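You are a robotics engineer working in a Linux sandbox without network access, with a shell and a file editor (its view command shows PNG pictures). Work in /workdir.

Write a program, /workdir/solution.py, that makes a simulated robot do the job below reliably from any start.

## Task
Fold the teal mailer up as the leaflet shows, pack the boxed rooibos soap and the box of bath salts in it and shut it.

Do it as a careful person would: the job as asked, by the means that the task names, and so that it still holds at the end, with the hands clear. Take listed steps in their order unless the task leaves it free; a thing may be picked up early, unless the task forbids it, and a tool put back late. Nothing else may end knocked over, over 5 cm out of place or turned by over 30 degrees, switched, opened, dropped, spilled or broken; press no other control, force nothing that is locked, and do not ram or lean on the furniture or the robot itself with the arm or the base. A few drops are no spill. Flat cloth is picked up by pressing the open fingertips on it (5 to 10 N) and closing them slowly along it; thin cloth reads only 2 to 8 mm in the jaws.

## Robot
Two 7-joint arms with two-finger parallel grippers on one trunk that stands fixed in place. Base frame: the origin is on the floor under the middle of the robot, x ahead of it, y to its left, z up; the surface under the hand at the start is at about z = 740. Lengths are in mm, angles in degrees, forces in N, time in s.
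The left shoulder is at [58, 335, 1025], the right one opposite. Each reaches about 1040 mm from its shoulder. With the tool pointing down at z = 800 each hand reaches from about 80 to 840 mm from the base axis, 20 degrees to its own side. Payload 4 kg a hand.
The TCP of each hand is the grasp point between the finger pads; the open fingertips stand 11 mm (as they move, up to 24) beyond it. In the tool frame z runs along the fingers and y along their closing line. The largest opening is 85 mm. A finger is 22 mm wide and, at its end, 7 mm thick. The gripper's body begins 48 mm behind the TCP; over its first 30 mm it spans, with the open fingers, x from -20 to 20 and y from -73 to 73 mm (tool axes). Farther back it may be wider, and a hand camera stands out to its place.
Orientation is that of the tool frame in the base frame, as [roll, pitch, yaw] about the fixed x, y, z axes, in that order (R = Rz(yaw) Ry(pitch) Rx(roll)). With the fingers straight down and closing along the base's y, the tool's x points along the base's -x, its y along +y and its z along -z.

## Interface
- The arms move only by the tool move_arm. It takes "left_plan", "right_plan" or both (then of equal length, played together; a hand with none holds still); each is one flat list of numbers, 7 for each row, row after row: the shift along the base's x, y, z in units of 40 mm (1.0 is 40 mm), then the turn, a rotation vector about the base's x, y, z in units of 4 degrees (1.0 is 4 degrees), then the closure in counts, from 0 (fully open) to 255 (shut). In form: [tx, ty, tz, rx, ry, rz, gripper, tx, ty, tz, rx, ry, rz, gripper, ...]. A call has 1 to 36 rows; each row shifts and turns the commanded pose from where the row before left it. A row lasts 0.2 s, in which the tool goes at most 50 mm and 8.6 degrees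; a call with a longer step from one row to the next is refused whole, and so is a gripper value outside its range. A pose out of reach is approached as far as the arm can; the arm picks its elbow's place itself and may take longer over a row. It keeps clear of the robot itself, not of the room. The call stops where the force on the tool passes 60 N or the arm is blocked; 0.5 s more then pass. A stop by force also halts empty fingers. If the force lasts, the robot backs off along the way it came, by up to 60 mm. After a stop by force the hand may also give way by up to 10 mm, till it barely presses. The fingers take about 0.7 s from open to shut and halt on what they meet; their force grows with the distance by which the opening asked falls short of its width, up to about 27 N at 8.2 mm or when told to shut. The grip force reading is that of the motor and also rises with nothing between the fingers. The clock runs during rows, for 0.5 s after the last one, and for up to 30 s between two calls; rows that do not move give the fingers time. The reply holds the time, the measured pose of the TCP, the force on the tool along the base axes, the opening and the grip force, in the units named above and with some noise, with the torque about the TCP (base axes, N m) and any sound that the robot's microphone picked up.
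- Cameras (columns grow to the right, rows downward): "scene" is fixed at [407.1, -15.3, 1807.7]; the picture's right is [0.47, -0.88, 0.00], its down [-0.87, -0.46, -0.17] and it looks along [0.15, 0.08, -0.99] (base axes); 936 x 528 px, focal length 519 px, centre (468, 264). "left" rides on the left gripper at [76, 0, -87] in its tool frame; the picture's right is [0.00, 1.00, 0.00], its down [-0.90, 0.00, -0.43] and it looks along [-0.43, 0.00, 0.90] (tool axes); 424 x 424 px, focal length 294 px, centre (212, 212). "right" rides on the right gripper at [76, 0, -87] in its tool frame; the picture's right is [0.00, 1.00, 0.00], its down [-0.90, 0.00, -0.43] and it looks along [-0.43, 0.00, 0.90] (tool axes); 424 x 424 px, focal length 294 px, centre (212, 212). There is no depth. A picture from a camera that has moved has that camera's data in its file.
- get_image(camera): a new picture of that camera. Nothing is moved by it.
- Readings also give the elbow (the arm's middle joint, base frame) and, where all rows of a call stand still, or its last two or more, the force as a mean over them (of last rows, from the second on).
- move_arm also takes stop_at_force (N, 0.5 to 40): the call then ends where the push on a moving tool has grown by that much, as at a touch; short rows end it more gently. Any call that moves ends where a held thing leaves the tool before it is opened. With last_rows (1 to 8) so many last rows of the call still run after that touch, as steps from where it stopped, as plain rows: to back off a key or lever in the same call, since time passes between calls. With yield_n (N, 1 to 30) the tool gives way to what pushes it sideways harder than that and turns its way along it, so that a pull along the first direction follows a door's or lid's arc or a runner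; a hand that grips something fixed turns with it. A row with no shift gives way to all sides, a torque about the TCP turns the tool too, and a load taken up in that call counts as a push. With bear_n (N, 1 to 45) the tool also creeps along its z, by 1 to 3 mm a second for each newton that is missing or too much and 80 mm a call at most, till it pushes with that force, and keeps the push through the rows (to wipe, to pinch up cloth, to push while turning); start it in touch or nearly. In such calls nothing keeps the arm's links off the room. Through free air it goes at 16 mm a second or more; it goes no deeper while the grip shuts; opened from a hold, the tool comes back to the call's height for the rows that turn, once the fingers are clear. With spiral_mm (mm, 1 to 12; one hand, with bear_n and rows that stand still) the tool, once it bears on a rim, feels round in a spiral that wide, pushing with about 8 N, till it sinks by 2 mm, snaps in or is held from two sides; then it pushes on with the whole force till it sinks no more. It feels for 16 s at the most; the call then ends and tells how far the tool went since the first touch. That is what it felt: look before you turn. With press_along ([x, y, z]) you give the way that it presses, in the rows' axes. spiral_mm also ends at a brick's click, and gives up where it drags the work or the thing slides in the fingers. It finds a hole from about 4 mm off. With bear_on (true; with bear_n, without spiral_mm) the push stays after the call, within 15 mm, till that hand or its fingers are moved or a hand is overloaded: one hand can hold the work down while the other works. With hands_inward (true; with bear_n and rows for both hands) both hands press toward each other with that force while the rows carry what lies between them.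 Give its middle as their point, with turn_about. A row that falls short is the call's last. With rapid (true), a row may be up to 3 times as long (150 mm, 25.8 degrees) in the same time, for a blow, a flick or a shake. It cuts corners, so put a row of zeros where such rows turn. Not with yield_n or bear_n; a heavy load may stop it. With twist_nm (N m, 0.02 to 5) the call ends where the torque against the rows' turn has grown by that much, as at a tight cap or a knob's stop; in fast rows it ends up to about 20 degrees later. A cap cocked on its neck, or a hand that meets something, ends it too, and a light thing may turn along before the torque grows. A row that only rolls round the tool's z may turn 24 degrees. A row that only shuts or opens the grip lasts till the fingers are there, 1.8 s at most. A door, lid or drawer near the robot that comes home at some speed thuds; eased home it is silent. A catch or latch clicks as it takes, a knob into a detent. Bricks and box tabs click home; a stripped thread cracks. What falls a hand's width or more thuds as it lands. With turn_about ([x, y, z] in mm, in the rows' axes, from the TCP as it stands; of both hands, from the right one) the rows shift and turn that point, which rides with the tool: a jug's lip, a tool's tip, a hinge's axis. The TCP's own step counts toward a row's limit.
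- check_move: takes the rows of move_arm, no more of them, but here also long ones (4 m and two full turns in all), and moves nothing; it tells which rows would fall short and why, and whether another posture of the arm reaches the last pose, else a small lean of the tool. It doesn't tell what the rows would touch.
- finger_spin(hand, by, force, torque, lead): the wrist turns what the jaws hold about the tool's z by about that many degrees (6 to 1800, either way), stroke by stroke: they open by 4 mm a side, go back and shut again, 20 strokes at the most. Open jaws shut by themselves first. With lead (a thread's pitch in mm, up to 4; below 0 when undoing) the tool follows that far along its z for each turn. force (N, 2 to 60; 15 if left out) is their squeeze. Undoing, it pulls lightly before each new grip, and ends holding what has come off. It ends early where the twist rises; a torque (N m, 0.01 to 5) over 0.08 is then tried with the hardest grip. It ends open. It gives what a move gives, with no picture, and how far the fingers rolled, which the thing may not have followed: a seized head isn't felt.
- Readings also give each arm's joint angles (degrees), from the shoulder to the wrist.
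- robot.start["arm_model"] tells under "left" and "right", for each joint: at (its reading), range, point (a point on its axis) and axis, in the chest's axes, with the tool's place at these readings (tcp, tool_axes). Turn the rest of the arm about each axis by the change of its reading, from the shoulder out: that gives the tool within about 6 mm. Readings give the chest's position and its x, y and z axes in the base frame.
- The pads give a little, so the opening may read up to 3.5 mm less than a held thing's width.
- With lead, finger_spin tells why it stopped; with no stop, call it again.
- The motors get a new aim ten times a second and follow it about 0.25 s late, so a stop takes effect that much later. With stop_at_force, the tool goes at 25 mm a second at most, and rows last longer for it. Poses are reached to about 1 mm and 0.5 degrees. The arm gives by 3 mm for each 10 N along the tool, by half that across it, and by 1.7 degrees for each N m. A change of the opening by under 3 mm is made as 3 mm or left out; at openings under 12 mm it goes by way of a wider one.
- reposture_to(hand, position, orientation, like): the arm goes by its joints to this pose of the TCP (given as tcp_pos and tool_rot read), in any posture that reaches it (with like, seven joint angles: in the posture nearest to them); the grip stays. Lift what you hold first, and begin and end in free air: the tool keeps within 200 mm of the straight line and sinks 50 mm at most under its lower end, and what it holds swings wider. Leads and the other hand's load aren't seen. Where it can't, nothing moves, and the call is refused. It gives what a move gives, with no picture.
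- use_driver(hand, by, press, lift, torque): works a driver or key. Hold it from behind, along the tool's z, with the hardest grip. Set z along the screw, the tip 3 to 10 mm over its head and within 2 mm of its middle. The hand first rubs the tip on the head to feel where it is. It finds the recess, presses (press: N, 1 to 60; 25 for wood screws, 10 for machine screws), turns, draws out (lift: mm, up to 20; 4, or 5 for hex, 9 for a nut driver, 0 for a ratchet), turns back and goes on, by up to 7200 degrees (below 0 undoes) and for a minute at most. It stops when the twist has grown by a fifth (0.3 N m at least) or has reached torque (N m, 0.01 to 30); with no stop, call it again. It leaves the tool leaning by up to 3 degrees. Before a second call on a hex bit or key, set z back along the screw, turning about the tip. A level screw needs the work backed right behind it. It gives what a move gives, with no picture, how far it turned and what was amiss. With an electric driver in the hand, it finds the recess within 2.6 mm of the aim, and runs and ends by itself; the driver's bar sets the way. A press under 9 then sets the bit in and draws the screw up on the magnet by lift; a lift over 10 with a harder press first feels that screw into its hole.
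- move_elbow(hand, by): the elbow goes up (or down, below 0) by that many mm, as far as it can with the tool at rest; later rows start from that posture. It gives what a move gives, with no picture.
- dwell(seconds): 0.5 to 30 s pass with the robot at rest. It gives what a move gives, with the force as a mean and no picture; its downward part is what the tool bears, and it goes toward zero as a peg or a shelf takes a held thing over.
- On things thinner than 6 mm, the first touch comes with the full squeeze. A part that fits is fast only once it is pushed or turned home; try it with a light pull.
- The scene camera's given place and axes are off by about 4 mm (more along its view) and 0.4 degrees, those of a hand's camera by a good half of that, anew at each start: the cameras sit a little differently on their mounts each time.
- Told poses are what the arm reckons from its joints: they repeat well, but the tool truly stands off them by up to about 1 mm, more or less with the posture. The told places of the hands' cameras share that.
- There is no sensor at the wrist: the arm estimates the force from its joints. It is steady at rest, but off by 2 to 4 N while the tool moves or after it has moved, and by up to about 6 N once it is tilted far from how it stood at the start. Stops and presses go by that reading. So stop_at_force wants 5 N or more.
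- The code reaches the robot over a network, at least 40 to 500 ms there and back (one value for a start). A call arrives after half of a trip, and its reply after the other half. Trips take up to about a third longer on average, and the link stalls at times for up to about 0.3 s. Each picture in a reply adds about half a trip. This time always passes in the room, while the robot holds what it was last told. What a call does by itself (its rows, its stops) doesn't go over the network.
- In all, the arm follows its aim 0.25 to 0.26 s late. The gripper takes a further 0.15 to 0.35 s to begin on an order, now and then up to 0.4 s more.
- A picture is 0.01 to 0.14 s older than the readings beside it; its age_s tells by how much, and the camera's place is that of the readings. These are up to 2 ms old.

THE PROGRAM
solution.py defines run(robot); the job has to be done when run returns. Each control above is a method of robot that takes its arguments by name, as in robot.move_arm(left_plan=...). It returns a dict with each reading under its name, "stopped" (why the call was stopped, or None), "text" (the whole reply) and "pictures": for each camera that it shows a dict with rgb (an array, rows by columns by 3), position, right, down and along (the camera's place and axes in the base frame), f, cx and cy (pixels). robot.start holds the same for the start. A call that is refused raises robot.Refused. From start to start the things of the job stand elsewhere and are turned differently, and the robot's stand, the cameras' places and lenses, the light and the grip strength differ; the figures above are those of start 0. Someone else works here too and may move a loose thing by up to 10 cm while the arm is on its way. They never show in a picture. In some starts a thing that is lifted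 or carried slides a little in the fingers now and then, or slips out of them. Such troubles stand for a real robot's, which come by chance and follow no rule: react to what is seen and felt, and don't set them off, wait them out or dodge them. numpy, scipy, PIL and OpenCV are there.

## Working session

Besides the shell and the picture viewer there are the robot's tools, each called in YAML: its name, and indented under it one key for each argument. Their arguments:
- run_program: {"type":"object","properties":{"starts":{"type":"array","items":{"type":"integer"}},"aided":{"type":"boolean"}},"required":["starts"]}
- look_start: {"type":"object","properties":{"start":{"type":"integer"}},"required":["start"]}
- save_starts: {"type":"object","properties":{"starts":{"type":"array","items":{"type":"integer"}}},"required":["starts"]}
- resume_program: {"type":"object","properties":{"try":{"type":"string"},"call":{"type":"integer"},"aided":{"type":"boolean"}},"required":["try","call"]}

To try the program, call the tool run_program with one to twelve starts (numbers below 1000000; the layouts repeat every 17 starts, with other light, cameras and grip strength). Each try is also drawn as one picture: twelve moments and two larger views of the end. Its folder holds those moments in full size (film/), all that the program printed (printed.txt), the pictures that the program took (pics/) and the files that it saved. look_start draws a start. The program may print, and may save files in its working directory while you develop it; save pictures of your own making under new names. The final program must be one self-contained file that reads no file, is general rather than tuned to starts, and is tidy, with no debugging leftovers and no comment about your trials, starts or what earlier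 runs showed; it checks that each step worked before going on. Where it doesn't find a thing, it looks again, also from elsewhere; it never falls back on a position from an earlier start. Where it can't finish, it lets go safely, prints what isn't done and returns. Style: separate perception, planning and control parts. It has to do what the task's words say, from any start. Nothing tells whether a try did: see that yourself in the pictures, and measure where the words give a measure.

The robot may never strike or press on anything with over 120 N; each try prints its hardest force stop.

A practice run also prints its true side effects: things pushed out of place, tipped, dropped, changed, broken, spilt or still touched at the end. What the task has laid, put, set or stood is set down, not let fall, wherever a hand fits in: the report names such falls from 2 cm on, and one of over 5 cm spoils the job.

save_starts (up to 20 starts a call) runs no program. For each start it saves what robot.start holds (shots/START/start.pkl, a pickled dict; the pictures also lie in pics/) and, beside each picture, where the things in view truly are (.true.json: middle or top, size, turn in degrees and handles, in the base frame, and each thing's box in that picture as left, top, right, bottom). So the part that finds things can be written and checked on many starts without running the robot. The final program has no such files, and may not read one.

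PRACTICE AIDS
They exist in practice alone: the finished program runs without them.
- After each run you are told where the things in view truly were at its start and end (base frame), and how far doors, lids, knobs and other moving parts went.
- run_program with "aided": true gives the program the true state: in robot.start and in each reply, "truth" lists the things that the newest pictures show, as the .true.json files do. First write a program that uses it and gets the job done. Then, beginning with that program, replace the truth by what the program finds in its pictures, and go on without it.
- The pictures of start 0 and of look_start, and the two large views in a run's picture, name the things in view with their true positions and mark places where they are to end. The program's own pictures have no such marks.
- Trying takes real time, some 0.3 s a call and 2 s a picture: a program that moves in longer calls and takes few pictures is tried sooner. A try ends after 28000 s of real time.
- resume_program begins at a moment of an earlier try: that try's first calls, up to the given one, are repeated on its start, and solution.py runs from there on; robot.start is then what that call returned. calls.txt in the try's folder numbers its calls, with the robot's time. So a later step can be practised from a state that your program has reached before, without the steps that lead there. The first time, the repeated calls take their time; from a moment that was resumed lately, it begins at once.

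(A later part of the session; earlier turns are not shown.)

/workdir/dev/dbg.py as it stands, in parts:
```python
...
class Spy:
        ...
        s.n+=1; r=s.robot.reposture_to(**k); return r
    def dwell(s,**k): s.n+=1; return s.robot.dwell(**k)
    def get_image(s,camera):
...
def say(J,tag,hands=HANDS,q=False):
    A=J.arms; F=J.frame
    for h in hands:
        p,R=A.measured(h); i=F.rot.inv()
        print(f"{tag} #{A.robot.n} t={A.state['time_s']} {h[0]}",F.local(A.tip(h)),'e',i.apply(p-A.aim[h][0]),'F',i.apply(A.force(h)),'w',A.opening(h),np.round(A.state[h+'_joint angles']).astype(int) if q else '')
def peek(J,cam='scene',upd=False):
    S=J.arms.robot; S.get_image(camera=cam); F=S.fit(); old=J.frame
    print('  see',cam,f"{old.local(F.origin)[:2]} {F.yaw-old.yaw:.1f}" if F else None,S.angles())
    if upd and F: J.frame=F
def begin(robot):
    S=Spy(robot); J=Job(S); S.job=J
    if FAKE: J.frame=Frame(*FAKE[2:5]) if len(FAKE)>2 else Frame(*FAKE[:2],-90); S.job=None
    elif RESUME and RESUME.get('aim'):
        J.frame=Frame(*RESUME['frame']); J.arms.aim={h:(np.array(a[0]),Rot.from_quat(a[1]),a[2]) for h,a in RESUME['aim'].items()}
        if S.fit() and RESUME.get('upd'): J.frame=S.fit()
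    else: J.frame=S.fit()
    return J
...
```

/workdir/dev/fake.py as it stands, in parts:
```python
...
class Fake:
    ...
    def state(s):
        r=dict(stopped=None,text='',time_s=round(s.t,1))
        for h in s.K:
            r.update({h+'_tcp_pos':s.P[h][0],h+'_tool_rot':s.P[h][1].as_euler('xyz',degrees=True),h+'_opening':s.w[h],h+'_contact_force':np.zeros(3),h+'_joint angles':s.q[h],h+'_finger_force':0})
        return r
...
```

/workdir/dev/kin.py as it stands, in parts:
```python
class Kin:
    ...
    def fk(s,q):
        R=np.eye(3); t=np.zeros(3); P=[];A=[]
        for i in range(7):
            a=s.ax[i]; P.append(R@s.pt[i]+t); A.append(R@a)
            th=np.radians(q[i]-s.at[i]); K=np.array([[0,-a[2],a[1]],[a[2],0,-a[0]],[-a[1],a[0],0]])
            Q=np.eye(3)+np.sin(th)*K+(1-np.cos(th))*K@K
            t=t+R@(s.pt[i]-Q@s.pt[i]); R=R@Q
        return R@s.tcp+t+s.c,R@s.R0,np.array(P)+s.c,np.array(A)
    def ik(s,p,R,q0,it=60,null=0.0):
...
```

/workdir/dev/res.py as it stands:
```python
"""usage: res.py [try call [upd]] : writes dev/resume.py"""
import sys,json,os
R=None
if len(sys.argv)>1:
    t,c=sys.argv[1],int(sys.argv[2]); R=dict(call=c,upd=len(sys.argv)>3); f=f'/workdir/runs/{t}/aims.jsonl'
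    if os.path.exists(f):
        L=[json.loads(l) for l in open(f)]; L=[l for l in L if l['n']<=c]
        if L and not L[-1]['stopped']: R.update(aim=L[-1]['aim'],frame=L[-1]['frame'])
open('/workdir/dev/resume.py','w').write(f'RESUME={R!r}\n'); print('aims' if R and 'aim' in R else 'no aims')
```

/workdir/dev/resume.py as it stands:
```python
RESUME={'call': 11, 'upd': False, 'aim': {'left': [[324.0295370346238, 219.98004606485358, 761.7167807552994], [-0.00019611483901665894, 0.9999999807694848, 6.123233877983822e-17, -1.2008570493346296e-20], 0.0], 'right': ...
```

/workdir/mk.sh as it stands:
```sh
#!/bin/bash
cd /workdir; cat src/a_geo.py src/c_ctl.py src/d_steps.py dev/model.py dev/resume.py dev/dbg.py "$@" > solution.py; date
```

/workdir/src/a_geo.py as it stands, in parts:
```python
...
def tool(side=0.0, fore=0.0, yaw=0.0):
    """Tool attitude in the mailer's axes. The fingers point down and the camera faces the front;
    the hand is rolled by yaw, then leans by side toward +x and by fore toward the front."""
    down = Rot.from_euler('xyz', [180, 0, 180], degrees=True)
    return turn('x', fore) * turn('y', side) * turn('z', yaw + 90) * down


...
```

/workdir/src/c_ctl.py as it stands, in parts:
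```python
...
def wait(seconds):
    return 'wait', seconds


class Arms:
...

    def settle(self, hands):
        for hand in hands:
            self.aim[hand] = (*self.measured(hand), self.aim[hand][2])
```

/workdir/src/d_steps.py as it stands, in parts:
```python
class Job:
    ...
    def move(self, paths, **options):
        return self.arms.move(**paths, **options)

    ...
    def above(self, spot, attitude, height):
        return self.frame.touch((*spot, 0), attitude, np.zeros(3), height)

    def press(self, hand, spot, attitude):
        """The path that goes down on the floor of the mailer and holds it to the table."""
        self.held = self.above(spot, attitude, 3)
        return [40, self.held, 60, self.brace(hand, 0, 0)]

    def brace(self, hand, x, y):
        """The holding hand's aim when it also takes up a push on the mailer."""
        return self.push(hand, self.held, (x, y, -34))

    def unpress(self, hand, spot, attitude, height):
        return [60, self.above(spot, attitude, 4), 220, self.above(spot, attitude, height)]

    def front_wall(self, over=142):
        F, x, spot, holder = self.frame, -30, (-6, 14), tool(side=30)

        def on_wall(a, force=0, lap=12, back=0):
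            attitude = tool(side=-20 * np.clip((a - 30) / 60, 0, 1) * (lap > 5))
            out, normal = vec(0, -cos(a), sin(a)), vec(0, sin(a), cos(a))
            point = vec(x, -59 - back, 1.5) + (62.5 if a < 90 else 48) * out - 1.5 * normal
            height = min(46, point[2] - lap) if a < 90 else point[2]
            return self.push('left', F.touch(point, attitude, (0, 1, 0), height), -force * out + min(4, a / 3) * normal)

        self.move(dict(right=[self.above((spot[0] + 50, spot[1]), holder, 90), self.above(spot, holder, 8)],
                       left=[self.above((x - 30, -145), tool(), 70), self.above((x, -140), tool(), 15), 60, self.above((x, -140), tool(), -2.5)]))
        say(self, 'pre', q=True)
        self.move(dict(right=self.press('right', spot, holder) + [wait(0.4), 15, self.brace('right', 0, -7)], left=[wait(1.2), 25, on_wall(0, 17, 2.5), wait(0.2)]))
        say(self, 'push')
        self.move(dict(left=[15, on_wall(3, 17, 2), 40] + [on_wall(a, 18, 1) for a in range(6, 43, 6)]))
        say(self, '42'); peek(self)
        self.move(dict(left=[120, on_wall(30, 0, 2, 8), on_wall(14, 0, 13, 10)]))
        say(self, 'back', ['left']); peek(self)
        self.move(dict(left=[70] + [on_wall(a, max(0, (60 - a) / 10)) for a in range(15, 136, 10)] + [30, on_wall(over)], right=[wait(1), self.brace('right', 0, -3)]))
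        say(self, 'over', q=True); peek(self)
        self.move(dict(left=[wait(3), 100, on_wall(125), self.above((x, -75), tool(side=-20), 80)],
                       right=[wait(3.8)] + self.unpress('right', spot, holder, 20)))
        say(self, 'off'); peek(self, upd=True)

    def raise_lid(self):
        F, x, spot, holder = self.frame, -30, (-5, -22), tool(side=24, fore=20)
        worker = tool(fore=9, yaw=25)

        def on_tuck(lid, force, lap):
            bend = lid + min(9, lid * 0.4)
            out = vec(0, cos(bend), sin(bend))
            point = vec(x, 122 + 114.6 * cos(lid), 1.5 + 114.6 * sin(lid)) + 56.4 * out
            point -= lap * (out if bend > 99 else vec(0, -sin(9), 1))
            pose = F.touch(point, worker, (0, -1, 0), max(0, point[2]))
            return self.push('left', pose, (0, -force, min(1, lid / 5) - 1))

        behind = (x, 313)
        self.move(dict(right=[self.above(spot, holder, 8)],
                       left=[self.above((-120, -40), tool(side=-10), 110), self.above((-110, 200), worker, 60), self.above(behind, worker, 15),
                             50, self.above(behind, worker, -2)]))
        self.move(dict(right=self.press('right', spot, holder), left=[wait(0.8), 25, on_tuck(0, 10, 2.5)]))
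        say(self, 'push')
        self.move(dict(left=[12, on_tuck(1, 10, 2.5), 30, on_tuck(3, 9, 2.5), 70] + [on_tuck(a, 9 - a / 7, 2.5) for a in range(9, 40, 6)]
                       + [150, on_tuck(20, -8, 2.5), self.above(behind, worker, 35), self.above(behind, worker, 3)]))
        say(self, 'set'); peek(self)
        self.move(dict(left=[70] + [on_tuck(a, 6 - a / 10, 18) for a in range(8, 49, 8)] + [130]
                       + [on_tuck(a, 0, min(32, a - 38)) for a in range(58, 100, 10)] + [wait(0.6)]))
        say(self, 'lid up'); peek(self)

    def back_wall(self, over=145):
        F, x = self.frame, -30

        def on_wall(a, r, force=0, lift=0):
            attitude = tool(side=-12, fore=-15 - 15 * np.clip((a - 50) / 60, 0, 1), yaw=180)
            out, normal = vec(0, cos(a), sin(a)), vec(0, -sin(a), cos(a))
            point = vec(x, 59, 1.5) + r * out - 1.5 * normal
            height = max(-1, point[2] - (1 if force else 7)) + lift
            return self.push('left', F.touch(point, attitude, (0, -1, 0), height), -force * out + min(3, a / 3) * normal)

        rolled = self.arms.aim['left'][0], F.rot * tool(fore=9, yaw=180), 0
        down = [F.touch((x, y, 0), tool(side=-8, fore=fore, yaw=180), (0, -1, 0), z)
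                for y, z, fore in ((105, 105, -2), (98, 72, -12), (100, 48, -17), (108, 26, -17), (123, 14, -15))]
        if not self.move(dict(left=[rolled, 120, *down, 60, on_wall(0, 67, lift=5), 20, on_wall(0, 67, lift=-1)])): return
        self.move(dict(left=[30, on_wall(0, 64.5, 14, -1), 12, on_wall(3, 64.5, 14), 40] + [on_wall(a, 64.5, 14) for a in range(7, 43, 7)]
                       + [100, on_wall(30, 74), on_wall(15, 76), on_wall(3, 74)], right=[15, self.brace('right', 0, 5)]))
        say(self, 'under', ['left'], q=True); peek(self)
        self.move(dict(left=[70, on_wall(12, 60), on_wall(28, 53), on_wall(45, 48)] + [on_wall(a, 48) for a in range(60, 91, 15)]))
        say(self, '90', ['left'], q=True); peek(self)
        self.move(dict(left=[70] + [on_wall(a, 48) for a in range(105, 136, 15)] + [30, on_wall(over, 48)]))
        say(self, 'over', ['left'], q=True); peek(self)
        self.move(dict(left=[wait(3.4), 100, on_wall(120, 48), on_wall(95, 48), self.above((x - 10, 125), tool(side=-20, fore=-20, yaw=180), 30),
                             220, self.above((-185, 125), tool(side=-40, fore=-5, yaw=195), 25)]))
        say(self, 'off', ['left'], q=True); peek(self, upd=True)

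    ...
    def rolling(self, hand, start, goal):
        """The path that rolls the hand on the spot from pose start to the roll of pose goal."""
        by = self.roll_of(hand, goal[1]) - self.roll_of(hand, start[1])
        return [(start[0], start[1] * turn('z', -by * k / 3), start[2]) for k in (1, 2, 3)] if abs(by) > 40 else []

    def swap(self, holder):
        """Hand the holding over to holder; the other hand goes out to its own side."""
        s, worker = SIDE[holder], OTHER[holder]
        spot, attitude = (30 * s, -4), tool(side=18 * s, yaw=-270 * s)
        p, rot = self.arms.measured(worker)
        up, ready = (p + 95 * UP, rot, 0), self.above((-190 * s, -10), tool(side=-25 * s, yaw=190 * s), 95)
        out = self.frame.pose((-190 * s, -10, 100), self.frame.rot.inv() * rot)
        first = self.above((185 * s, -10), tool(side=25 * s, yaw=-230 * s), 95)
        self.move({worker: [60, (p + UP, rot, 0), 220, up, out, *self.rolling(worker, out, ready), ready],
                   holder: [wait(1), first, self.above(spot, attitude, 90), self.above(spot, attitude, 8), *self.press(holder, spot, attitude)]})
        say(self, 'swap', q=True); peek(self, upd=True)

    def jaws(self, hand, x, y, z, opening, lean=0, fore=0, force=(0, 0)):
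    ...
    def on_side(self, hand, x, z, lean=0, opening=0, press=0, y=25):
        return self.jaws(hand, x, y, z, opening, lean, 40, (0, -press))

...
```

```bash
cd /workdir && python3 - <<'E'
def rep(a,b):
    global s
    assert s.count(a)==1,(s.count(a),a)
    s=s.replace(a,b)
s=open('src/c_ctl.py').read()
rep("    def settle(self","""    def raise_elbow(self, hand):
        \"\"\"Long rolls of the hand swing its elbow toward the other arm; this puts it back.\"\"\"
        self.state = self.robot.move_elbow(hand=hand, by=300)

    def settle(self""")
open('src/c_ctl.py','w').write(s)
s=open('src/d_steps.py').read()
rep("F, x, spot, holder = self.frame, -30, (-6, 14), tool(side=30)","F, x, spot, holder = self.frame, -30, (-10, 25), tool(side=30, yaw=-270)")
rep("""        self.move(dict(right=[self.above((spot[0] + 50, spot[1]), holder, 90), self.above(spot, holder, 8)],
                       left=[self.above((x - 30, -145), tool(), 70), self.above((x, -140), tool(), 15), 60, self.above((x, -140), tool(), -2.5)]))
        say(self, 'pre', q=True)
        self.move(dict(right=self.press('right', spot, holder) + [wait(0.4), 15, self.brace('right', 0, -7)], left=[wait(1.2), 25, on_wall(0, 17, 2.5), wait(0.2)]))
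        say(self, 'push')
        self.move(dict(left=[15, on_wall(3, 17, 2), 40] + [on_wall(a, 18, 1) for a in range(6, 43, 6)]))
        say(self, '42'); peek(self)
        self.move(dict(left=[120, on_wall(30, 0, 2, 8), on_wall(14, 0, 13, 10)]))
        say(self, 'back', ['left']); peek(self)
        self.move(dict(left=[70] + [on_wall(a, max(0, (60 - a) / 10)) for a in range(15, 136, 10)] + [30, on_wall(over)], right=[wait(1), self.brace('right', 0, -3)]))
""","""        ready = self.above((spot[0] + 70, spot[1]), holder, 90)
        self.move(dict(right=[*self.rolling('right', self.arms.aim['right'], ready), ready], left=[self.above((x - 30, -145), tool(), 70)]))
        say(self, 'ready', q=True)
        self.arms.raise_elbow('right')
        self.move(dict(right=[self.above(spot, holder, 8), *self.press('right', spot, holder)],
                       left=[self.above((x, -140), tool(), 15), 60, self.above((x, -140), tool(), -1.5), wait(0.6), on_wall(0, 0, 1.5, 1)]))
        say(self, 'pre', q=True)
        self.move(dict(right=[6, self.brace('right', 0, -9)], left=[10, on_wall(0, 17, 1.5), wait(0.2), 15, on_wall(3, 17, 1.5), 40]
                       + [on_wall(a, 18, 1) for a in range(6, 43, 6)]))
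        say(self, '42'); peek(self)
        self.move(dict(left=[120, on_wall(30, 0, 2, 8), on_wall(14, 0, 13, 10), wait(0.2), 70]
                       + [on_wall(a, max(0, (60 - a) / 10)) for a in range(15, 136, 10)] + [30, on_wall(over)], right=[self.brace('right', 0, -1)]))
""")
rep("""        self.move(dict(left=[wait(3), 100, on_wall(125), self.above((x, -75), tool(side=-20), 80)],
                       right=[wait(3.8)] + self.unpress('right', spot, holder, 20)))
""","""        self.move(dict(left=[wait(3), 100, on_wall(125), self.above((x, -75), tool(side=-20), 80)],
                       right=[wait(3.8)] + self.unpress('right', spot, holder, 20) + [self.above((120, 10), tool(side=20, yaw=-270), 100)]))
""")
rep("""        self.move(dict(right=[self.above(spot, holder, 8)],
                       left=[self.above((-120, -40)""","""        ready = self.above((80, -10), holder, 90)
        self.move(dict(right=[*self.rolling('right', self.arms.aim['right'], ready), ready, self.above(spot, holder, 30), self.above(spot, holder, 8)],
                       left=[self.above((-120, -40)""")
rep("""        self.move(dict(right=self.press('right', spot, holder), left=[wait(0.8), 25, on_tuck(0, 10, 2.5)]))
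        say(self, 'push')
""","""        self.move(dict(right=self.press('right', spot, holder) + [wait(0.6), 10, self.brace('right', 0, 4)], left=[wait(0.8), 25, on_tuck(0, 10, 2.5)]))
        say(self, 'push', q=True)
""")
rep("right=[15, self.brace('right', 0, 5)]))","right=[10, self.brace('right', 0, 8), wait(2), 40, self.brace('right', 0, 3)]))")
rep("""                   holder: [wait(1), first, self.above(spot, attitude, 90), self.above(spot, attitude, 8), *self.press(holder, spot, attitude)]})
""","""                   holder: [wait(1), first, self.above(spot, attitude, 90)]})
        say(self, 'swap0', q=True)
        self.arms.raise_elbow(holder)
        self.move({holder: [self.above(spot, attitude, 8), *self.press(holder, spot, attitude)]})
""")
rep("""self.above(spot, attitude, 90),
                              self.above(spot, attitude, 8), *self.press('right', spot, attitude)]))
""","""self.above(spot, attitude, 90)]))
        self.arms.raise_elbow('right')
        self.move(dict(right=[self.above(spot, attitude, 8), *self.press('right', spot, attitude)]))
""")
open('src/d_steps.py','w').write(s)
s=open('dev/dbg.py').read()
rep("    def dwell(s","    def move_elbow(s,**k):\n        s.n+=1; r=s.robot.move_elbow(**k); print('  elbow',r['time_s'],r[k['hand']+'_elbow'],r['text'].split('\\n')[0][:150]); return r\n    def dwell(s")
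open('dev/dbg.py','w').write(s)
s=open('dev/fake.py').read()
rep("    def dwell(s","""    def move_elbow(s,hand,by):
        K=s.K[hand]; q=s.q[hand]
        for i in range(150):
            x,Q,P,A=K.fk(q); J=np.vstack([np.cross(A,x-P).T/300,A.T]); n=np.linalg.svd(J)[2][-1]
            g=(K.fk(q+n)[2][3,2]-K.fk(q-n)[2][3,2])
            if abs(g)<0.1: break
            q=K.ik(*s.P[hand],q+2*n*np.sign(g),it=3)[0]
        s.q[hand]=q; return dict(s.state(),**{hand+'_elbow':np.round(K.fk(q)[2][3])})
    def dwell(s""")
open('dev/fake.py','w').write(s)
E
python3 dev/res.py; ./mk.sh dev/e9.py; python3 dev/fake.py 3 465 190 437 169 -82
```

```text
no aims
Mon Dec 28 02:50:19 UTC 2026
  !! front_wall:272 left short 0 margin J4=11 [-24  29 -54 134  42  36 117]
  elbow 12.8 [ 299. -174. 1334.] 
  !! front_wall:275 left short 0 margin J4=10 [ -6  40 -38 134  63  26  95]
  !! front_wall:278 left short 0 margin J4=11 [-14  36 -47 128  49  35 110]
  !! front_wall:281 left short 0 margin J4=10 [-36  49 -54 119  36  30 143]
  elbow 87.4 [ 262.  335. 1394.] 
  !! roll_side:437 right short 0 margin J4=8 [  -9   81  -69  128  160   55 -136]
  elbow 161.6 [ 314. -160. 1313.] 
  !! roll_side:441 left short 0 margin J4=12 [ -6  49 -35 131 -43 -49  35]
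  !! clear_hands:479 left short 0 margin J4=8 [-59  28 -40  99 -17  52  38]
  reposture left [-54.  60. -46.  61.  -8.  89. -70.] 0
0
0
time 293.6
```

run_program:
  starts: [3,8]
  aided: true

```text
start 3: the program ran to its end; ended at 206 s after 91 calls; force stops 0; side effects: gift mailer left front ear is still touched; gift mailer left back ear is still touched; gift mailer right inner is still touched; picture: runs/045_start3/film.png
truly, at the start (base frame, mm): teal mailer middle [437.0, 169.0, 741.0], turned -82.0 degrees; boxed rooibos soap middle [461.0, -201.0, 757.0], turned -135.0 degrees; teal mailer inside top [441.0, 170.0, 743.0], turned -82.0 degrees; box of bath salts middle [526.0, -266.0, 757.0], turned -135.0 degrees; teal mailer left back ear middle [508.0, 302.0, 741.0], turned to 0.0 degrees (shut 90.0, open 0.0); teal mailer left lid wing middle [599.0, 305.0, 741.0], turned to 0.0 degrees (shut 90.0, open 0.0); toiletries board middle [494.0, -233.0, 744.0], turned -135.0 degrees; teal mailer back wall middle [527.0, 182.0, 741.0], turned to -0.0 degrees (shut 90.0, open 0.0); teal mailer lid middle [615.0, 196.0, 741.0], turned to -0.0 degrees (shut 90.0, open 0.0); teal mailer left outer wall middle [418.0, 298.0, 741.0], turned to -0.0 degrees (shut 90.0, open 0.0); teal mailer left wall top middle [413.0, 332.0, 741.0], turned to 0.0 degrees (shut 90.0, open 0.0); teal mailer left inner wall middle [408.0, 366.0, 741.0], turned to 0.0 degrees (shut 90.0, open 0.0); teal mailer tuck flap middle [699.0, 208.0, 741.0], turned to -0.0 degrees (shut 90.0, open 0.0); teal mailer left front ear middle [331.0, 276.0, 741.0], turned to -0.0 degrees (shut 90.0, open 0.0); teal mailer right inner wall middle [467.0, -28.0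, 741.0], turned to 0.0 degrees (shut 90.0, open 0.0); teal mailer right lid wing middle [632.0, 86.0, 741.0], turned to 0.0 degrees (shut 90.0, open 0.0)
truly, at the end (base frame, mm): teal mailer middle [467.0, 188.0, 742.0], turned -88.0 degrees; boxed rooibos soap middle [461.0, -201.0, 757.0], turned -135.0 degrees; teal mailer inside top [471.0, 188.0, 743.0], turned -88.0 degrees; teal mailer right inner wall middle [470.0, 103.0, 779.0], turned to 112.5 degrees (shut 90.0, open 0.0); teal mailer right outer wall middle [470.0, 90.0, 774.0], turned to 89.4 degrees (shut 90.0, open 0.0); teal mailer right wall top middle [470.0, 92.0, 807.0], turned to 52.3 degrees (shut 90.0, open 0.0); teal mailer right back ear middle [502.0, 94.0, 772.0], turned to 89.5 degrees (shut 90.0, open 0.0); teal mailer right front ear middle [438.0, 92.0, 772.0], turned to 89.5 degrees (shut 90.0, open 0.0); teal mailer left front ear middle [432.0, 287.0, 771.0], turned to 80.5 degrees (shut 90.0, open 0.0); teal mailer left back ear middle [497.0, 289.0, 771.0], turned to 79.8 degrees (shut 90.0, open 0.0); teal mailer left outer wall middle [464.0, 318.0, 742.0], turned to 0.4 degrees (shut 90.0, open 0.0); teal mailer left lid wing middle [527.0, 300.0, 862.0], turned to -0.8 degrees (shut 90.0, open 0.0); teal mailer left wall top middle [463.0, 353.0, 742.0], turned to 0.0 degrees (shut 90.0, open 0.0); teal mailer right lid wing middle [532.0, 80.0, 863.0], turned to 0.0 degrees (shut 90.0, open 0.0); teal mailer back wall middle [526.0, 190.0, 773.0], turned to 91.4 degrees (shut 90.0, open 0.0); teal mailer front wall middle [409.0, 187.0, 773.0], turned to 91.4 degrees (shut 90.0, open 0.0)
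truly, parts that move: teal mailer left back ear turns from 90 (shut) to 0 (open) degrees: 0 at the start, -1.5 to 146.8 on the way, 79.8 at the end; teal mailer left lid wing turns from 90 (shut) to 0 (open) degrees: 0 at the start, -0.8 to 1.2 on the way, -0.8 at the end; teal mailer back wall turns from 90 (shut) to 0 (open) degrees: -0 at the start, -0 to 135.1 on the way, 91.4 at the end; teal mailer lid turns from 90 (shut) to 0 (open) degrees: -0 at the start, -29.8 to 94.2 on the way, -5.6 at the end; teal mailer left outer wall turns from 90 (shut) to 0 (open) degrees: -0 at the start, -0 to 2.4 on the way, 0.4 at the end; teal mailer left wall top turns from 90 (shut) to 0 (open) degrees: 0 at the start, 0 to 0 on the way, 0 at the end; teal mailer left inner wall turns from 90 (shut) to 0 (open) degrees: 0 at the start, 0 to 0 on the way, -0 at the end; teal mailer tuck flap turns from 90 (shut) to 0 (open) degrees: -0 at the start, -0 to 1.8 on the way, 0.8 at the end
be=84 rfe=85
  see scene [0. 0.] 0.0 bw=66 fw=73 lbe=83 lfe=84 rbe=84 rfe=85
push #65 t=148.9 r [213.2  -2.9  54.6] e [4.7 1.4 4. ] F [8.1 1.6 6.3] w 0.0 [  21   58  -48   79   49   78 -167]
  see scene [-0.1  0. ] 0.0 bw=66 fw=73 lbe=83 lfe=84 rbe=84 rfe=85 riw=49 rwt=8
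creased #67 t=151.1 r [259.7  -3.5  40.2] e [-1.  -0.6  0.5] F [-1.1  0.1 -2.1] w 0.0 
  see scene [-0.1  0. ] 0.0 bw=66 fw=73 lbe=83 lfe=84 rbe=84 rfe=85 riw=22
  see right [-0.1  0. ] 0.0 bw=66 fw=73 lbe=83 lfe=84 rbe=84 rfe=85 riw=22
pinch #70 t=158.7 r [190.3 -28.5  33.5] e [-3.3 -0.6  1.2] F [-5.6  2.6 -2.4] w 2.9 [-25  74 -71 116  78  25 -83]
  see scene [-0.1 -0.1] -0.1 bw=66 fw=73 lbe=83 lfe=84 rbe=84 rfe=85 riw=38 row=4 rwt=7
100 #72 t=161.9 r [162.5 -28.3  41.1] e [-2.7 -0.5  1.5] F [-3.1 -0.9 -1.5] w 2.9 
  see scene [-0.1  0.4] 0.1 bw=66 fw=73 lbe=83 lfe=84 rbe=84 rfe=85 riw=84 row=3 rwt=11
lifted #74 t=167.9 r [ 94.2 -27.8 111. ] e [-0.8  0.2  0.3] F [  1.9   0.8 -12.7] w 3.2 [ 34  65 -59  54  54  97 -78]
  see scene [-0.1  0.7] 0.3 bw=66 fw=73 lbe=83 lfe=84 low=2 rbe=87 rfe=88 riw=20 row=84 rwt=-2
off #76 t=171.9 r [153.9 -27.1 136.2] e [-1.2  0.9  0.6] F [ 0.5  3.4 -2. ] w 49.6 
  see scene [-0.1  0.7] 0.2 bw=66 fw=73 lbe=83 lfe=84 rbe=84 rfe=85 riw=38 row=44
  see right [-0.3  0.7] 0.3 bw=66 fw=73 lbe=83 lfe=84 rbe=84 rfe=85 riw=38 row=44
clamp #80 t=184.9 l [-100.3   -0.1   47.9] e [-1.3  1.7  2.8] F [-1.3  1.5  5.4] w 17.6 [ 33  37  39 114 -35  41 -62]
  see scene [-0.4  0.7] 0.3 bw=90 fw=92 lbe=82 lfe=83 lid=-6 rfe=88 riw=38
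near #82 t=190.7 r [105.8   6.9  71.3] e [-1.   0.1  0.5] F [-0.6  4.1  0.7] w 80.3 [ -10   85  -73  128  158   57 -129]
  see scene [-0.4  0.7] 0.4 fw=92 lbe=82 lfe=83 rbe=89 rfe=89 riw=62 row=84 rwt=5
up #84 t=192.9 r [77.4 18.4 62.5] e [-1.2 -0.1  1.8] F [-0.5  4.1 -0.9] w 47.2 [  10   75  -74  118  132   74 -132]
  see scene [-0.5  2.7] 1.5 bw=91 lbe=82 lfe=82 rbe=90 rfe=90 riw=92 row=90 rwt=10
shut #86 t=197.1 r [94.8 24.9 33. ] e [-0.2 -0.2  5. ] F [1.6 0.4 6.8] w 13.1 [  27   73  -68  100  110   89 -128]
  see scene [2.6 3.6] 1.5 bw=91 fw=91 lbe=79 lfe=79 rbe=90 rfe=90 riw=126 row=90 rwt=47
down #88 t=200.6 r [96.7 24.9 19.2] e [-2.5  3.7 26. ] F [ 6.2 -0.8 40.4] w 9.9 
  see scene [2.3 3.8] 1.3 bw=91 lbe=79 lfe=80 rbe=90 rfe=90 riw=112 row=90 rwt=68
off #90 t=205.5 r [94.  24.7 30.9] e [-0.5 -0.3  0.8] F [-1.4 -0.1 -4.1] w 25.3 
  see scene [1.7 3.9] 1.3 bw=91 fw=91 lbe=80 lfe=80 rbe=90 rfe=90 riw=112 row=89 rwt=52
FAILED right_wall_top 52.4

start 8: the program ran to its end; ended at 185 s after 91 calls; force stops 0; side effects: gift mailer left front ear is still touched; gift mailer left back ear is still touched; gift mailer right inner is still touched; gift mailer left dust is still touched; picture: runs/045_start8/film.png
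truly, at the start (base frame, mm): teal mailer middle [611.0, 171.0, 741.0], turned -33.0 degrees; boxed rooibos soap middle [644.0, -369.0, 757.0], turned 48.0 degrees; teal mailer inside top [614.0, 175.0, 743.0], turned -33.0 degrees; box of bath salts middle [576.0, -307.0, 757.0], turned 48.0 degrees; teal mailer left outer wall middle [502.0, 242.0, 741.0], turned to -0.0 degrees (shut 90.0, open 0.0); teal mailer left front ear middle [461.0, 162.0, 741.0], turned to -0.0 degrees (shut 90.0, open 0.0); teal mailer left wall top middle [473.0, 261.0, 741.0], turned to 0.0 degrees (shut 90.0, open 0.0); teal mailer front wall middle [563.0, 95.0, 741.0], turned to 0.0 degrees (shut 90.0, open 0.0); teal mailer left inner wall middle [444.0, 279.0, 741.0], turned to 0.0 degrees (shut 90.0, open 0.0); teal mailer left back ear middle [558.0, 312.0, 741.0], turned to 0.0 degrees (shut 90.0, open 0.0); teal mailer back wall middle [660.0, 248.0, 741.0], turned to -0.0 degrees (shut 90.0, open 0.0); teal mailer right front ear middle [665.0, 31.0, 741.0], turned to -0.0 degrees (shut 90.0, open 0.0); teal mailer left lid wing middle [616.0, 383.0, 741.0], turned to 0.0 degrees (shut 90.0, open 0.0); teal mailer right outer wall middle [721.0, 101.0, 741.0], turned to -0.0 degrees (shut 90.0, open 0.0); toiletries board middle [610.0, -338.0, 744.0], turned 48.0 degrees; teal mailer lid middle [708.0, 322.0, 741.0], turned to -0.0 degrees (shut 90.0, open 0.0)
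truly, at the end (base frame, mm): teal mailer middle [499.0, 194.0, 742.0], turned -90.0 degrees; boxed rooibos soap middle [644.0, -369.0, 757.0], turned 48.0 degrees; teal mailer inside top [503.0, 194.0, 744.0], turned -90.0 degrees; box of bath salts middle [576.0, -307.0, 757.0], turned 48.0 degrees; teal mailer right inner wall middle [499.0, 108.0, 779.0], turned to 111.3 degrees (shut 90.0, open 0.0); teal mailer right outer wall middle [499.0, 96.0, 775.0], turned to 89.5 degrees (shut 90.0, open 0.0); teal mailer right wall top middle [499.0, 99.0, 808.0], turned to 56.7 degrees (shut 90.0, open 0.0); teal mailer right back ear middle [532.0, 99.0, 773.0], turned to 89.5 degrees (shut 90.0, open 0.0); teal mailer right front ear middle [467.0, 100.0, 773.0], turned to 89.5 degrees (shut 90.0, open 0.0); teal mailer left front ear middle [467.0, 291.0, 771.0], turned to 87.9 degrees (shut 90.0, open 0.0); teal mailer left back ear middle [532.0, 292.0, 772.0], turned to 84.5 degrees (shut 90.0, open 0.0); teal mailer left outer wall middle [499.0, 324.0, 742.0], turned to 0.7 degrees (shut 90.0, open 0.0); teal mailer left lid wing middle [560.0, 306.0, 862.0], turned to 0.3 degrees (shut 90.0, open 0.0); teal mailer right lid wing middle [560.0, 85.0, 864.0], turned to 0.0 degrees (shut 90.0, open 0.0); teal mailer back wall middle [558.0, 195.0, 774.0], turned to 90.2 degrees (shut 90.0, open 0.0); teal mailer front wall middle [441.0, 195.0, 773.0], turned to 91.4 degrees (shut 90.0, open 0.0)
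truly, parts that move: teal mailer left outer wall turns from 90 (shut) to 0 (open) degrees: -0 at the start, -0 to 2.5 on the way, 0.7 at the end; teal mailer left front ear turns from 90 (shut) to 0 (open) degrees: -0 at the start, -4.4 to 149.5 on the way, 87.9 at the end; teal mailer left wall top turns from 90 (shut) to 0 (open) degrees: 0 at the start, 0 to 0 on the way, -0 at the end; teal mailer front wall turns from 90 (shut) to 0 (open) degrees: 0 at the start, 0 to 137.2 on the way, 91.4 at the end; teal mailer left inner wall turns from 90 (shut) to 0 (open) degrees: 0 at the start, 0 to 0 on the way, -0 at the end; teal mailer left back ear turns from 90 (shut) to 0 (open) degrees: 0 at the start, -2.5 to 146.1 on the way, 84.5 at the end; teal mailer back wall turns from 90 (shut) to 0 (open) degrees: -0 at the start, -0 to 136.2 on the way, 90.2 at the end; teal mailer right front ear turns from 90 (shut) to 0 (open) degrees: -0 at the start, -4.4 to 148.5 on the way, 89.5 at the end
83 lfe=85 rbe=84 rfe=83
  see scene [ 0. -0.] 0.0 bw=68 fw=73 lbe=83 lfe=85 rbe=84 rfe=83
push #65 t=133.7 r [212.5  -3.1  54.8] e [4.6 2.3 4.9] F [8.3 1.1 8. ] w 0.0 [  66   60   52   74  -32   73 -107]
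  see scene [-0.1  0. ] 0.0 bw=68 fw=73 lbe=83 lfe=85 rbe=84 rfe=83 riw=51 rwt=7
creased #67 t=136.1 r [260.3  -2.9  38.9] e [-0.6 -0.  -0.8] F [-0.3  0.4  1.4] w 0.0 
  see scene [-0.1  0. ] 0.0 bw=68 fw=73 lbe=83 lfe=85 rbe=84 rfe=83 riw=22
  see right [-0.1  0. ] 0.0 bw=68 fw=73 lbe=83 lfe=85 rbe=84 rfe=83 riw=22
pinch #70 t=142.8 r [189.5 -28.1  32.7] e [-4.1 -0.1  0.5] F [-4.5 -1.2  0.5] w 3.2 [  2  49 -21 110 -64  27  45]
  see scene [-0.1  0.1] 0.0 bw=68 fw=73 lbe=83 lfe=85 rbe=84 rfe=83 riw=39 row=4 rwt=7
100 #72 t=145.5 r [162.5 -27.5  41.2] e [-3.3 -1.1  1.2] F [-4.4 -2.5  0.9] w 3.2 
  see scene [0.  0.1] 0.1 bw=68 fw=73 lbe=83 lfe=85 rbe=84 rfe=83 riw=84 row=4 rwt=11
lifted #74 t=150.9 r [ 93.9 -27.8 110.8] e [-1.2 -0.1 -0. ] F [  1.    1.7 -10.3] w 3.2 [ 64  60  37  48 -20  89 -38]
  see scene [0.  0.1] 0.1 bw=68 fw=73 lbe=83 lfe=85 low=2 rbe=87 rfe=88 riw=20 row=84 rwt=-2
off #76 t=154.2 r [153.4 -28.7 135.8] e [-1.8 -0.6  0. ] F [-1.6 -1.4 -0.1] w 50.4 
  see scene [ 0.2 -0.1] -0.1 bw=68 fw=73 lbe=83 lfe=85 rbe=84 rfe=83 riw=37 row=43
  see right [ 0.2 -0.1] -0.1 bw=68 fw=73 lbe=83 lfe=85 rbe=84 rfe=83 riw=37 row=43
clamp #80 t=165.6 l [-99.9  -1.4  51.3] e [-1.   0.6  6.6] F [-1.7 -2.  15.1] w 16.4 [ 27  38  34 107 -30  44 -67]
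  see scene [-0.1 -0.1] -0.1 bw=87 fw=92 lbe=83 lfe=85 rfe=88 riw=37
near #82 t=170.8 r [105.2   5.9  71.2] e [-1.6 -0.9  0.5] F [ 0.1 -1.8 -0.6] w 80.4 [ -1  64 -48 123  -3 -42  13]
  see scene [ 0.5 -1.8] -1.2 fw=92 lbe=83 lfe=85 rbe=86 rfe=89 riw=87 row=62 rwt=9
up #84 t=173.2 r [77.2 18.3 60.7] e [-1.5 -0.2 -0.1] F [ 0.4 -2.9 -0.5] w 48.0 [ 30  48 -27 114 -40 -36  13]
  see scene [-0.  -1.1] -0.9 bw=89 lbe=83 lfe=86 rbe=90 rfe=90 riw=94 row=90 rwt=10
shut #86 t=178.0 r [90.6 25.9 36.6] e [-4.4  0.6  8.5] F [-2.3 -1.4 11.6] w 12.4 [ 51  52 -14  96 -96 -45  52]
  see scene [-2.5  0.3] -0.2 bw=90 fw=92 lbe=85 lfe=88 rbe=90 rfe=90 riw=126 row=90 rwt=47
down #88 t=180.8 r [92.9 23.7 18.3] e [-6.1  4.1 26.5] F [ 1.2 -2.1 39.1] w 9.6 
  see scene [-2.   0.1] -0.4 bw=90 fw=91 lbe=84 lfe=88 rbe=90 rfe=90 riw=110 row=90 rwt=70
off #90 t=185.1 r [93.  23.8 30.4] e [-1.5 -1.2  0.3] F [-2.5 -1.3 -1.2] w 25.6 
  see scene [-1.3  0.1] -0.4 bw=90 fw=91 lbe=84 lfe=88 rbe=90 rfe=90 riw=111 row=90 rwt=57
FAILED right_wall_top 56.7
```

```bash
cd /workdir && for r in 027 031 032 033; do echo == $r; grep -A1 -E "^(near|up|shut|down|off|clamp|roll|sq|press)|TXT" runs/${r}_start0/printed.txt | grep -v "^--" | cut -c1-170 | tail -22; done; grep -E "elbow|^swap|^ready" runs/045_start3/printed.txt | cut -c1-200
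```

```text
== 027
up #73 t=154.2 r [81.3 17.1 64.7] e [ 0.6 -0.3 -1.3] F [0.3 0.2 0.7] w 47.3 [ 48  47  -5 108 -30 -27 -11]
  see scene [0.2 0. ] 0.1 bw=92 fw=92 lbe=81 lfe=84 lid=-7 rfe=89 riw=96 row=87 rwt=7
  TXT ['stopped in row 7 (right hand): the held thing left the tool; the commanded pose is now the measured one']
60 #75 t=157.9 r [86.2 23.6 39.4] e [0. 0. 0.] F [-0.4 -0.   2.8] w 25.3 [ 95  75  71  82 -49  38 -36]
shut #77 t=160.2 r [92.5 25.  38.3] e [-2.5 -0.2  3.4] F [-1.4  0.3  6.2] w 14.7 
  see scene [0.9 1.8] 1.0 bw=91 fw=91 lbe=80 lfe=83 rfe=90 riw=130 row=90 rwt=38
down #79 t=163.1 r [95.4 25.6 34. ] e [-2.2  2.3 21. ] F [ 6.4 -4.5 32.2] w 9.2 
  see scene [0.8 1.8] 1.0 bw=91 fw=91 lbe=80 lfe=83 rfe=90 riw=120 row=90 rwt=59
down #81 t=165.1 r [95.3 26.3 25.4] e [-4.9  5.2 23.5] F [ 2.8 -0.2 33.2] w 9.2 
  see scene [0.8 1.8] 1.0 bw=91 fw=91 lbe=80 lfe=83 rfe=90 riw=119 row=90 rwt=61
down #83 t=167.2 r [95.4 26.1 21.7] e [-7.1  6.8 28.8] F [ 0.1  3.8 39.2] w 9.7 
  see scene [0.8 1.8] 1.0 bw=91 fw=91 lbe=80 lfe=83 rfe=90 riw=117 row=90 rwt=63
  TXT ['heard: click, click']
open #85 t=169.3 r [95.8 22.4 16.2] e [-6.8  4.4 17.7] F [-4.3  4.1 25.4] w 25.3 
off #87 t=172.0 r [94.1 24.9 40. ] e [-0.4 -0.1 -0.1] F [ 0.9 -0.6  0.8] w 25.3 
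  see scene [2.6 0.4] 0.5 bw=91 fw=91 lbe=78 lfe=81 rfe=90 riw=88 row=90 rwt=91
== 031
off #105 t=208.2 l [-155.1  -27.6  135.2] e [ 0.   0.3 -0.4] F [-0.4 -1.  -0.3] w 49.5 
  see scene [-0.8  0.9] -0.4 bw=87 fw=89 lbe=83 lfe=84 liw=41 low=42 lid=-6 riw=90 row=90 rwt=89
near #107 t=213.5 l [-106.7    6.7   70.9] e [0.2 0.  0.1] F [-0.2 -4.2  1.5] w 80.7 [-27  50  -1 121 -91  56 130]
  see scene [-0.8  0.9] -0.4 bw=87 fw=89 lbe=89 lfe=89 liw=64 low=84 lwt=6 lid=-6 riw=90 row=90 rwt=89
up #109 t=215.2 l [-78.8  18.1  60.8] e [-0.1 -0.4  0.1] F [-0.6 -1.2  2.1] w 47.5 [  -3   41    8  134 -128   47  143]
  see scene [-0.8  0.9] -0.4 bw=87 fw=89 lbe=90 lfe=90 liw=93 low=90 lwt=11 lid=-6 riw=90 row=90 rwt=89
  TXT ['stopped in row 10 (left hand): the held thing left the tool; the commanded pose is now the measured one']
shut #112 t=219.6 l [-94.6  25.7  39.6] e [0.4 0.5 1.7] F [-0.8 -2.8  4.7] w 11.7 [  44   46   41  137 -159   37  134]
  see scene [-0.6  0.6] -0.2 bw=88 fw=89 lbe=90 lfe=90 liw=127 low=90 lwt=48 lid=-6 riw=90 row=90 rwt=89
shut2 #114 t=222.6 l [-95.9  26.2  27.5] e [-0.8  1.   0.6] F [-1.2  0.6  2.5] w 9.2 
  see scene [-0.6  0. ] -0.2 bw=88 fw=89 lbe=90 lfe=90 liw=123 low=90 lwt=56 lid=-6 riw=90 row=90 rwt=89
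down #116 t=224.8 l [-95.7  26.4  21.9] e [ 1.2  6.3 20.5] F [-2.1 -0.9 40.4] w 9.2 
  see scene [-0.6 -0.2] -0.4 bw=88 fw=89 lbe=90 lfe=90 liw=115 low=90 lwt=64 lid=-6 riw=90 row=90 rwt=89
off #120 t=229.7 l [-93.1  25.   30.4] e [ 1.2 -0.   0.3] F [ 0.1 -1.5 -0.6] w 25.3 
  see scene [-0.6 -0.2] -0.4 bw=88 fw=89 lbe=90 lfe=90 liw=111 low=89 lwt=53 lid=-6 riw=90 row=90 rwt=89
== 032
press15 #118 t=225.3 l [-95.   25.9  19.1] e [ 1.   3.5 10.4] F [-0.4 -1.7 24.6] w 11.7 
  see scene [-0.6  0.6] -0.6 bw=88 fw=89 lbe=90 lfe=90 liw=108 low=90 lwt=70 lid=-6 row=90 rwt=89
press33 #120 t=226.9 l [-95.   25.2  18. ] e [ 2.   6.2 20.2] F [ 1.   1.5 43.5] w 11.7 
  see scene [-0.6  0. ] -0.6 bw=88 fw=89 lbe=90 lfe=90 liw=107 low=90 lwt=70 lid=-6 row=90 rwt=89
off #122 t=229.4 l [-93.4  25.6  22.3] e [1.  0.5 0.2] F [ 0.4 -2.3  0.7] w 24.9 
  see scene [-0.6 -0.2] -0.4 bw=88 fw=89 lbe=90 lfe=90 liw=113 low=90 lwt=55 lid=-6 row=90 rwt=89
== 033
press15 #116 t=224.1 l [-95.9  26.6  20.8] e [-0.   3.9 11.8] F [-0.9 -2.6 26.1] w 9.7 
  see scene [-0.6  0.6] -0.6 bw=88 fw=89 liw=117 low=90 lwt=63 lid=-6 row=90 rwt=89
  TXT ['heard: click, click']
press30 #118 t=225.6 l [-96.2  26.4  17.6] e [ 0.6  6.6 18. ] F [-0.6 -0.4 39. ] w 9.7 
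  see scene [-0.6  0.6] -0.6 bw=89 fw=89 liw=95 low=90 lwt=86 lid=-6 row=90 rwt=89
off #120 t=228.1 l [-93.6  26.1  21.8] e [ 0.8  1.1 -0.3] F [ 0.7 -2.6  1. ] w 25.3 
  see scene [-0.6 -0.2] -0.4 bw=89 fw=89 liw=94 low=90 lwt=85 lid=-6 row=90 rwt=89
ready #11 t=17.0 l [ -60.4 -145.8   70.2] e [-0.4 -0.7  0.2] F [-0.2 -0.4  0.8] w 0.0 [-34  42 -75 134  57  50  99]
ready #11 t=17.0 r [59.9 24.8 95.1] e [-0.2 -0.1 -0.4] F [-0.6  3.3 -1. ] w 0.0 [ 62  51  50  90 -77  64 -74]
  elbow 19.4 [279.1, -144.0, 1333.0] time_s: 19.4
swap0 #48 t=112.2 l [-31.3  -3.4  94.2] e [-1.2  0.7  0.9] F [0.  0.7 1.6] w 0.0 [ 42  42  63 114 -60  68 -39]
swap0 #48 t=112.2 r [190.3 -10.1  99.3] e [0.4 0.  0.5] F [ 0.5  3.3 -0.2] w 0.0 [-17  73 -91 104  72  62 -96]
  elbow 114.7 [260.9, 275.9, 1391.3] time_s: 114.7
swap #50 t=116.6 l [-30.5  -3.7   5.3] e [-0.2  4.7 16.5] F [-0.6 -0.4 36.4] w 0.0 [ 10  40  14 117 -52  35 -44]
swap #50 t=116.6 r [190.4 -10.   99.2] e [0.5 0.1 0.4] F [-0.6  2.9 -1.6] w 0.0 [-17  73 -91 104  72  62 -96]
```

```bash
cd /workdir && cat > dev/e8.py <<'E'
def run(robot):
    J=begin(robot); S=J.arms.robot; self=J; hand='right'
    def jaws(*args): return self.on_side(hand, *args)
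    self.move({hand: [25, jaws(98, 18, 0, 6, 24), wait(0.4)]}); say(self,'p24',[hand]); peek(self)
    self.move({hand: [25, jaws(101.5, 18, 0, 13, 24), wait(0.8)]}); say(self,'open',[hand]); peek(self)
    for f in (30,36,42):
        self.move({hand: [25, jaws(101.5, 16, 0, 13, f), wait(0.4)]}); say(self,'p%d'%f,[hand]); peek(self)
        if self.arms.heard>=2: break
    self.move({hand: [80, jaws(102, 19, 0, 14), jaws(107, 30, 0, 25)]}); say(self,'off',[hand]); peek(self)
E
python3 dev/res.py 045_start3 86; ./mk.sh dev/e8.py
```

```text
aims
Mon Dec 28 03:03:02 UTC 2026
```

resume_program:
  try: "045_start3"
  call: 86
  aided: true

```text
start 3: the program ran to its end; ended at 213 s after 12 calls; force stops 0; side effects: gift mailer left front ear is still touched; gift mailer left back ear is still touched; gift mailer right inner is still touched; picture: runs/046_start3/film.png
truly, at the start (base frame, mm): teal mailer middle [437.0, 169.0, 741.0], turned -82.0 degrees; boxed rooibos soap middle [461.0, -201.0, 757.0], turned -135.0 degrees; teal mailer inside top [441.0, 170.0, 743.0], turned -82.0 degrees; box of bath salts middle [526.0, -266.0, 757.0], turned -135.0 degrees; teal mailer left back ear middle [508.0, 302.0, 741.0], turned to 0.0 degrees (shut 90.0, open 0.0); teal mailer left lid wing middle [599.0, 305.0, 741.0], turned to 0.0 degrees (shut 90.0, open 0.0); toiletries board middle [494.0, -233.0, 744.0], turned -135.0 degrees; teal mailer back wall middle [527.0, 182.0, 741.0], turned to -0.0 degrees (shut 90.0, open 0.0); teal mailer lid middle [615.0, 196.0, 741.0], turned to -0.0 degrees (shut 90.0, open 0.0); teal mailer left outer wall middle [418.0, 298.0, 741.0], turned to -0.0 degrees (shut 90.0, open 0.0);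 teal mailer left wall top middle [413.0, 332.0, 741.0], turned to 0.0 degrees (shut 90.0, open 0.0); teal mailer left inner wall middle [408.0, 366.0, 741.0], turned to 0.0 degrees (shut 90.0, open 0.0); teal mailer tuck flap middle [699.0, 208.0, 741.0], turned to -0.0 degrees (shut 90.0, open 0.0); teal mailer left front ear middle [331.0, 276.0, 741.0], turned to -0.0 degrees (shut 90.0, open 0.0); teal mailer right inner wall middle [467.0, -28.0, 741.0], turned to 0.0 degrees (shut 90.0, open 0.0); teal mailer right lid wing middle [632.0, 86.0, 741.0], turned to 0.0 degrees (shut 90.0, open 0.0)
truly, at the end (base frame, mm): teal mailer middle [467.0, 187.0, 742.0], turned -88.0 degrees; boxed rooibos soap middle [461.0, -201.0, 757.0], turned -135.0 degrees; teal mailer inside top [471.0, 188.0, 743.0], turned -88.0 degrees; teal mailer right inner wall middle [470.0, 103.0, 779.0], turned to 108.1 degrees (shut 90.0, open 0.0); teal mailer right outer wall middle [470.0, 89.0, 774.0], turned to 89.1 degrees (shut 90.0, open 0.0); teal mailer right wall top middle [470.0, 91.0, 807.0], turned to 55.7 degrees (shut 90.0, open 0.0); teal mailer right back ear middle [502.0, 93.0, 772.0], turned to 89.5 degrees (shut 90.0, open 0.0); teal mailer left front ear middle [433.0, 286.0, 771.0], turned to 81.2 degrees (shut 90.0, open 0.0); teal mailer left back ear middle [497.0, 288.0, 771.0], turned to 80.5 degrees (shut 90.0, open 0.0); teal mailer left outer wall middle [464.0, 317.0, 742.0], turned to 0.6 degrees (shut 90.0, open 0.0); teal mailer left lid wing middle [527.0, 300.0, 862.0], turned to -0.8 degrees (shut 90.0, open 0.0); teal mailer left wall top middle [463.0, 352.0, 742.0], turned to 0.0 degrees (shut 90.0, open 0.0); teal mailer right lid wing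 middle [532.0, 79.0, 863.0], turned to 0.0 degrees (shut 90.0, open 0.0); teal mailer back wall middle [526.0, 189.0, 773.0], turned to 91.4 degrees (shut 90.0, open 0.0); teal mailer front wall middle [409.0, 186.0, 773.0], turned to 91.4 degrees (shut 90.0, open 0.0); teal mailer left inner wall middle [462.0, 386.0, 742.0], turned to -0.0 degrees (shut 90.0, open 0.0)
truly, parts that move: teal mailer left back ear turns from 90 (shut) to 0 (open) degrees: 0 at the start, -1.5 to 146.8 on the way, 80.5 at the end; teal mailer left lid wing turns from 90 (shut) to 0 (open) degrees: 0 at the start, -0.8 to 1.2 on the way, -0.8 at the end; teal mailer back wall turns from 90 (shut) to 0 (open) degrees: -0 at the start, -0 to 135.1 on the way, 91.4 at the end; teal mailer lid turns from 90 (shut) to 0 (open) degrees: -0 at the start, -29.8 to 94.2 on the way, -5.6 at the end; teal mailer left outer wall turns from 90 (shut) to 0 (open) degrees: -0 at the start, -0 to 2.4 on the way, 0.6 at the end; teal mailer left wall top turns from 90 (shut) to 0 (open) degrees: 0 at the start, 0 to 0 on the way, 0 at the end; teal mailer left inner wall turns from 90 (shut) to 0 (open) degrees: 0 at the start, 0 to 0 on the way, -0 at the end; teal mailer tuck flap turns from 90 (shut) to 0 (open) degrees: -0 at the start, -0 to 1.8 on the way, 0.9 at the end
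p24 #87 t=199.6 r [96.7 25.5 20.5] e [-1.3  3.  18.5] F [ 4.6  1.5 27.6] w 9.6 
  see scene [2.3 3.9] 1.3 bw=91 fw=91 lbe=80 lfe=81 rbe=90 riw=119 row=90 rwt=60
open #89 t=203.1 r [95.4 23.6 18.4] e [-2.2  1.7 16.7] F [ 6.7 -2.  25.8] w 13.1 
  see scene [2.6 3.6] 1.1 bw=91 fw=91 lbe=80 lfe=81 rbe=90 riw=109 row=90 rwt=67
p30 #91 t=205.3 r [95.2 23.6 17.9] e [-3.2  2.4 22.2] F [ 5.8 -0.6 32.9] w 13.1 
  see scene [2.6 3.6] 1.1 bw=91 fw=91 lbe=80 lfe=81 rbe=90 riw=107 row=90 rwt=69
p36 #93 t=207.4 r [95.1 23.3 17.7] e [-4.   2.9 26.1] F [ 6.3 -2.  39. ] w 13.1 
  see scene [2.6 3.6] 1.1 bw=91 fw=91 lbe=80 lfe=81 rbe=90 riw=106 row=90 rwt=70
p42 #95 t=209.4 r [95.1 23.2 17.3] e [-4.8  3.6 29.8] F [ 7.  -0.9 46.1] w 13.1 
  see scene [2.3 3.6] 1.1 bw=91 fw=91 lbe=80 lfe=81 rbe=90 riw=105 row=90 rwt=71
off #97 t=212.7 r [93.5 25.2 30.4] e [-0.9  0.2  0.4] F [-2.9  1.6 -1.9] w 25.6 
  see scene [2.6 3.9] 1.3 bw=91 fw=91 lbe=80 lfe=81 rbe=90 riw=108 row=89 rwt=56
```

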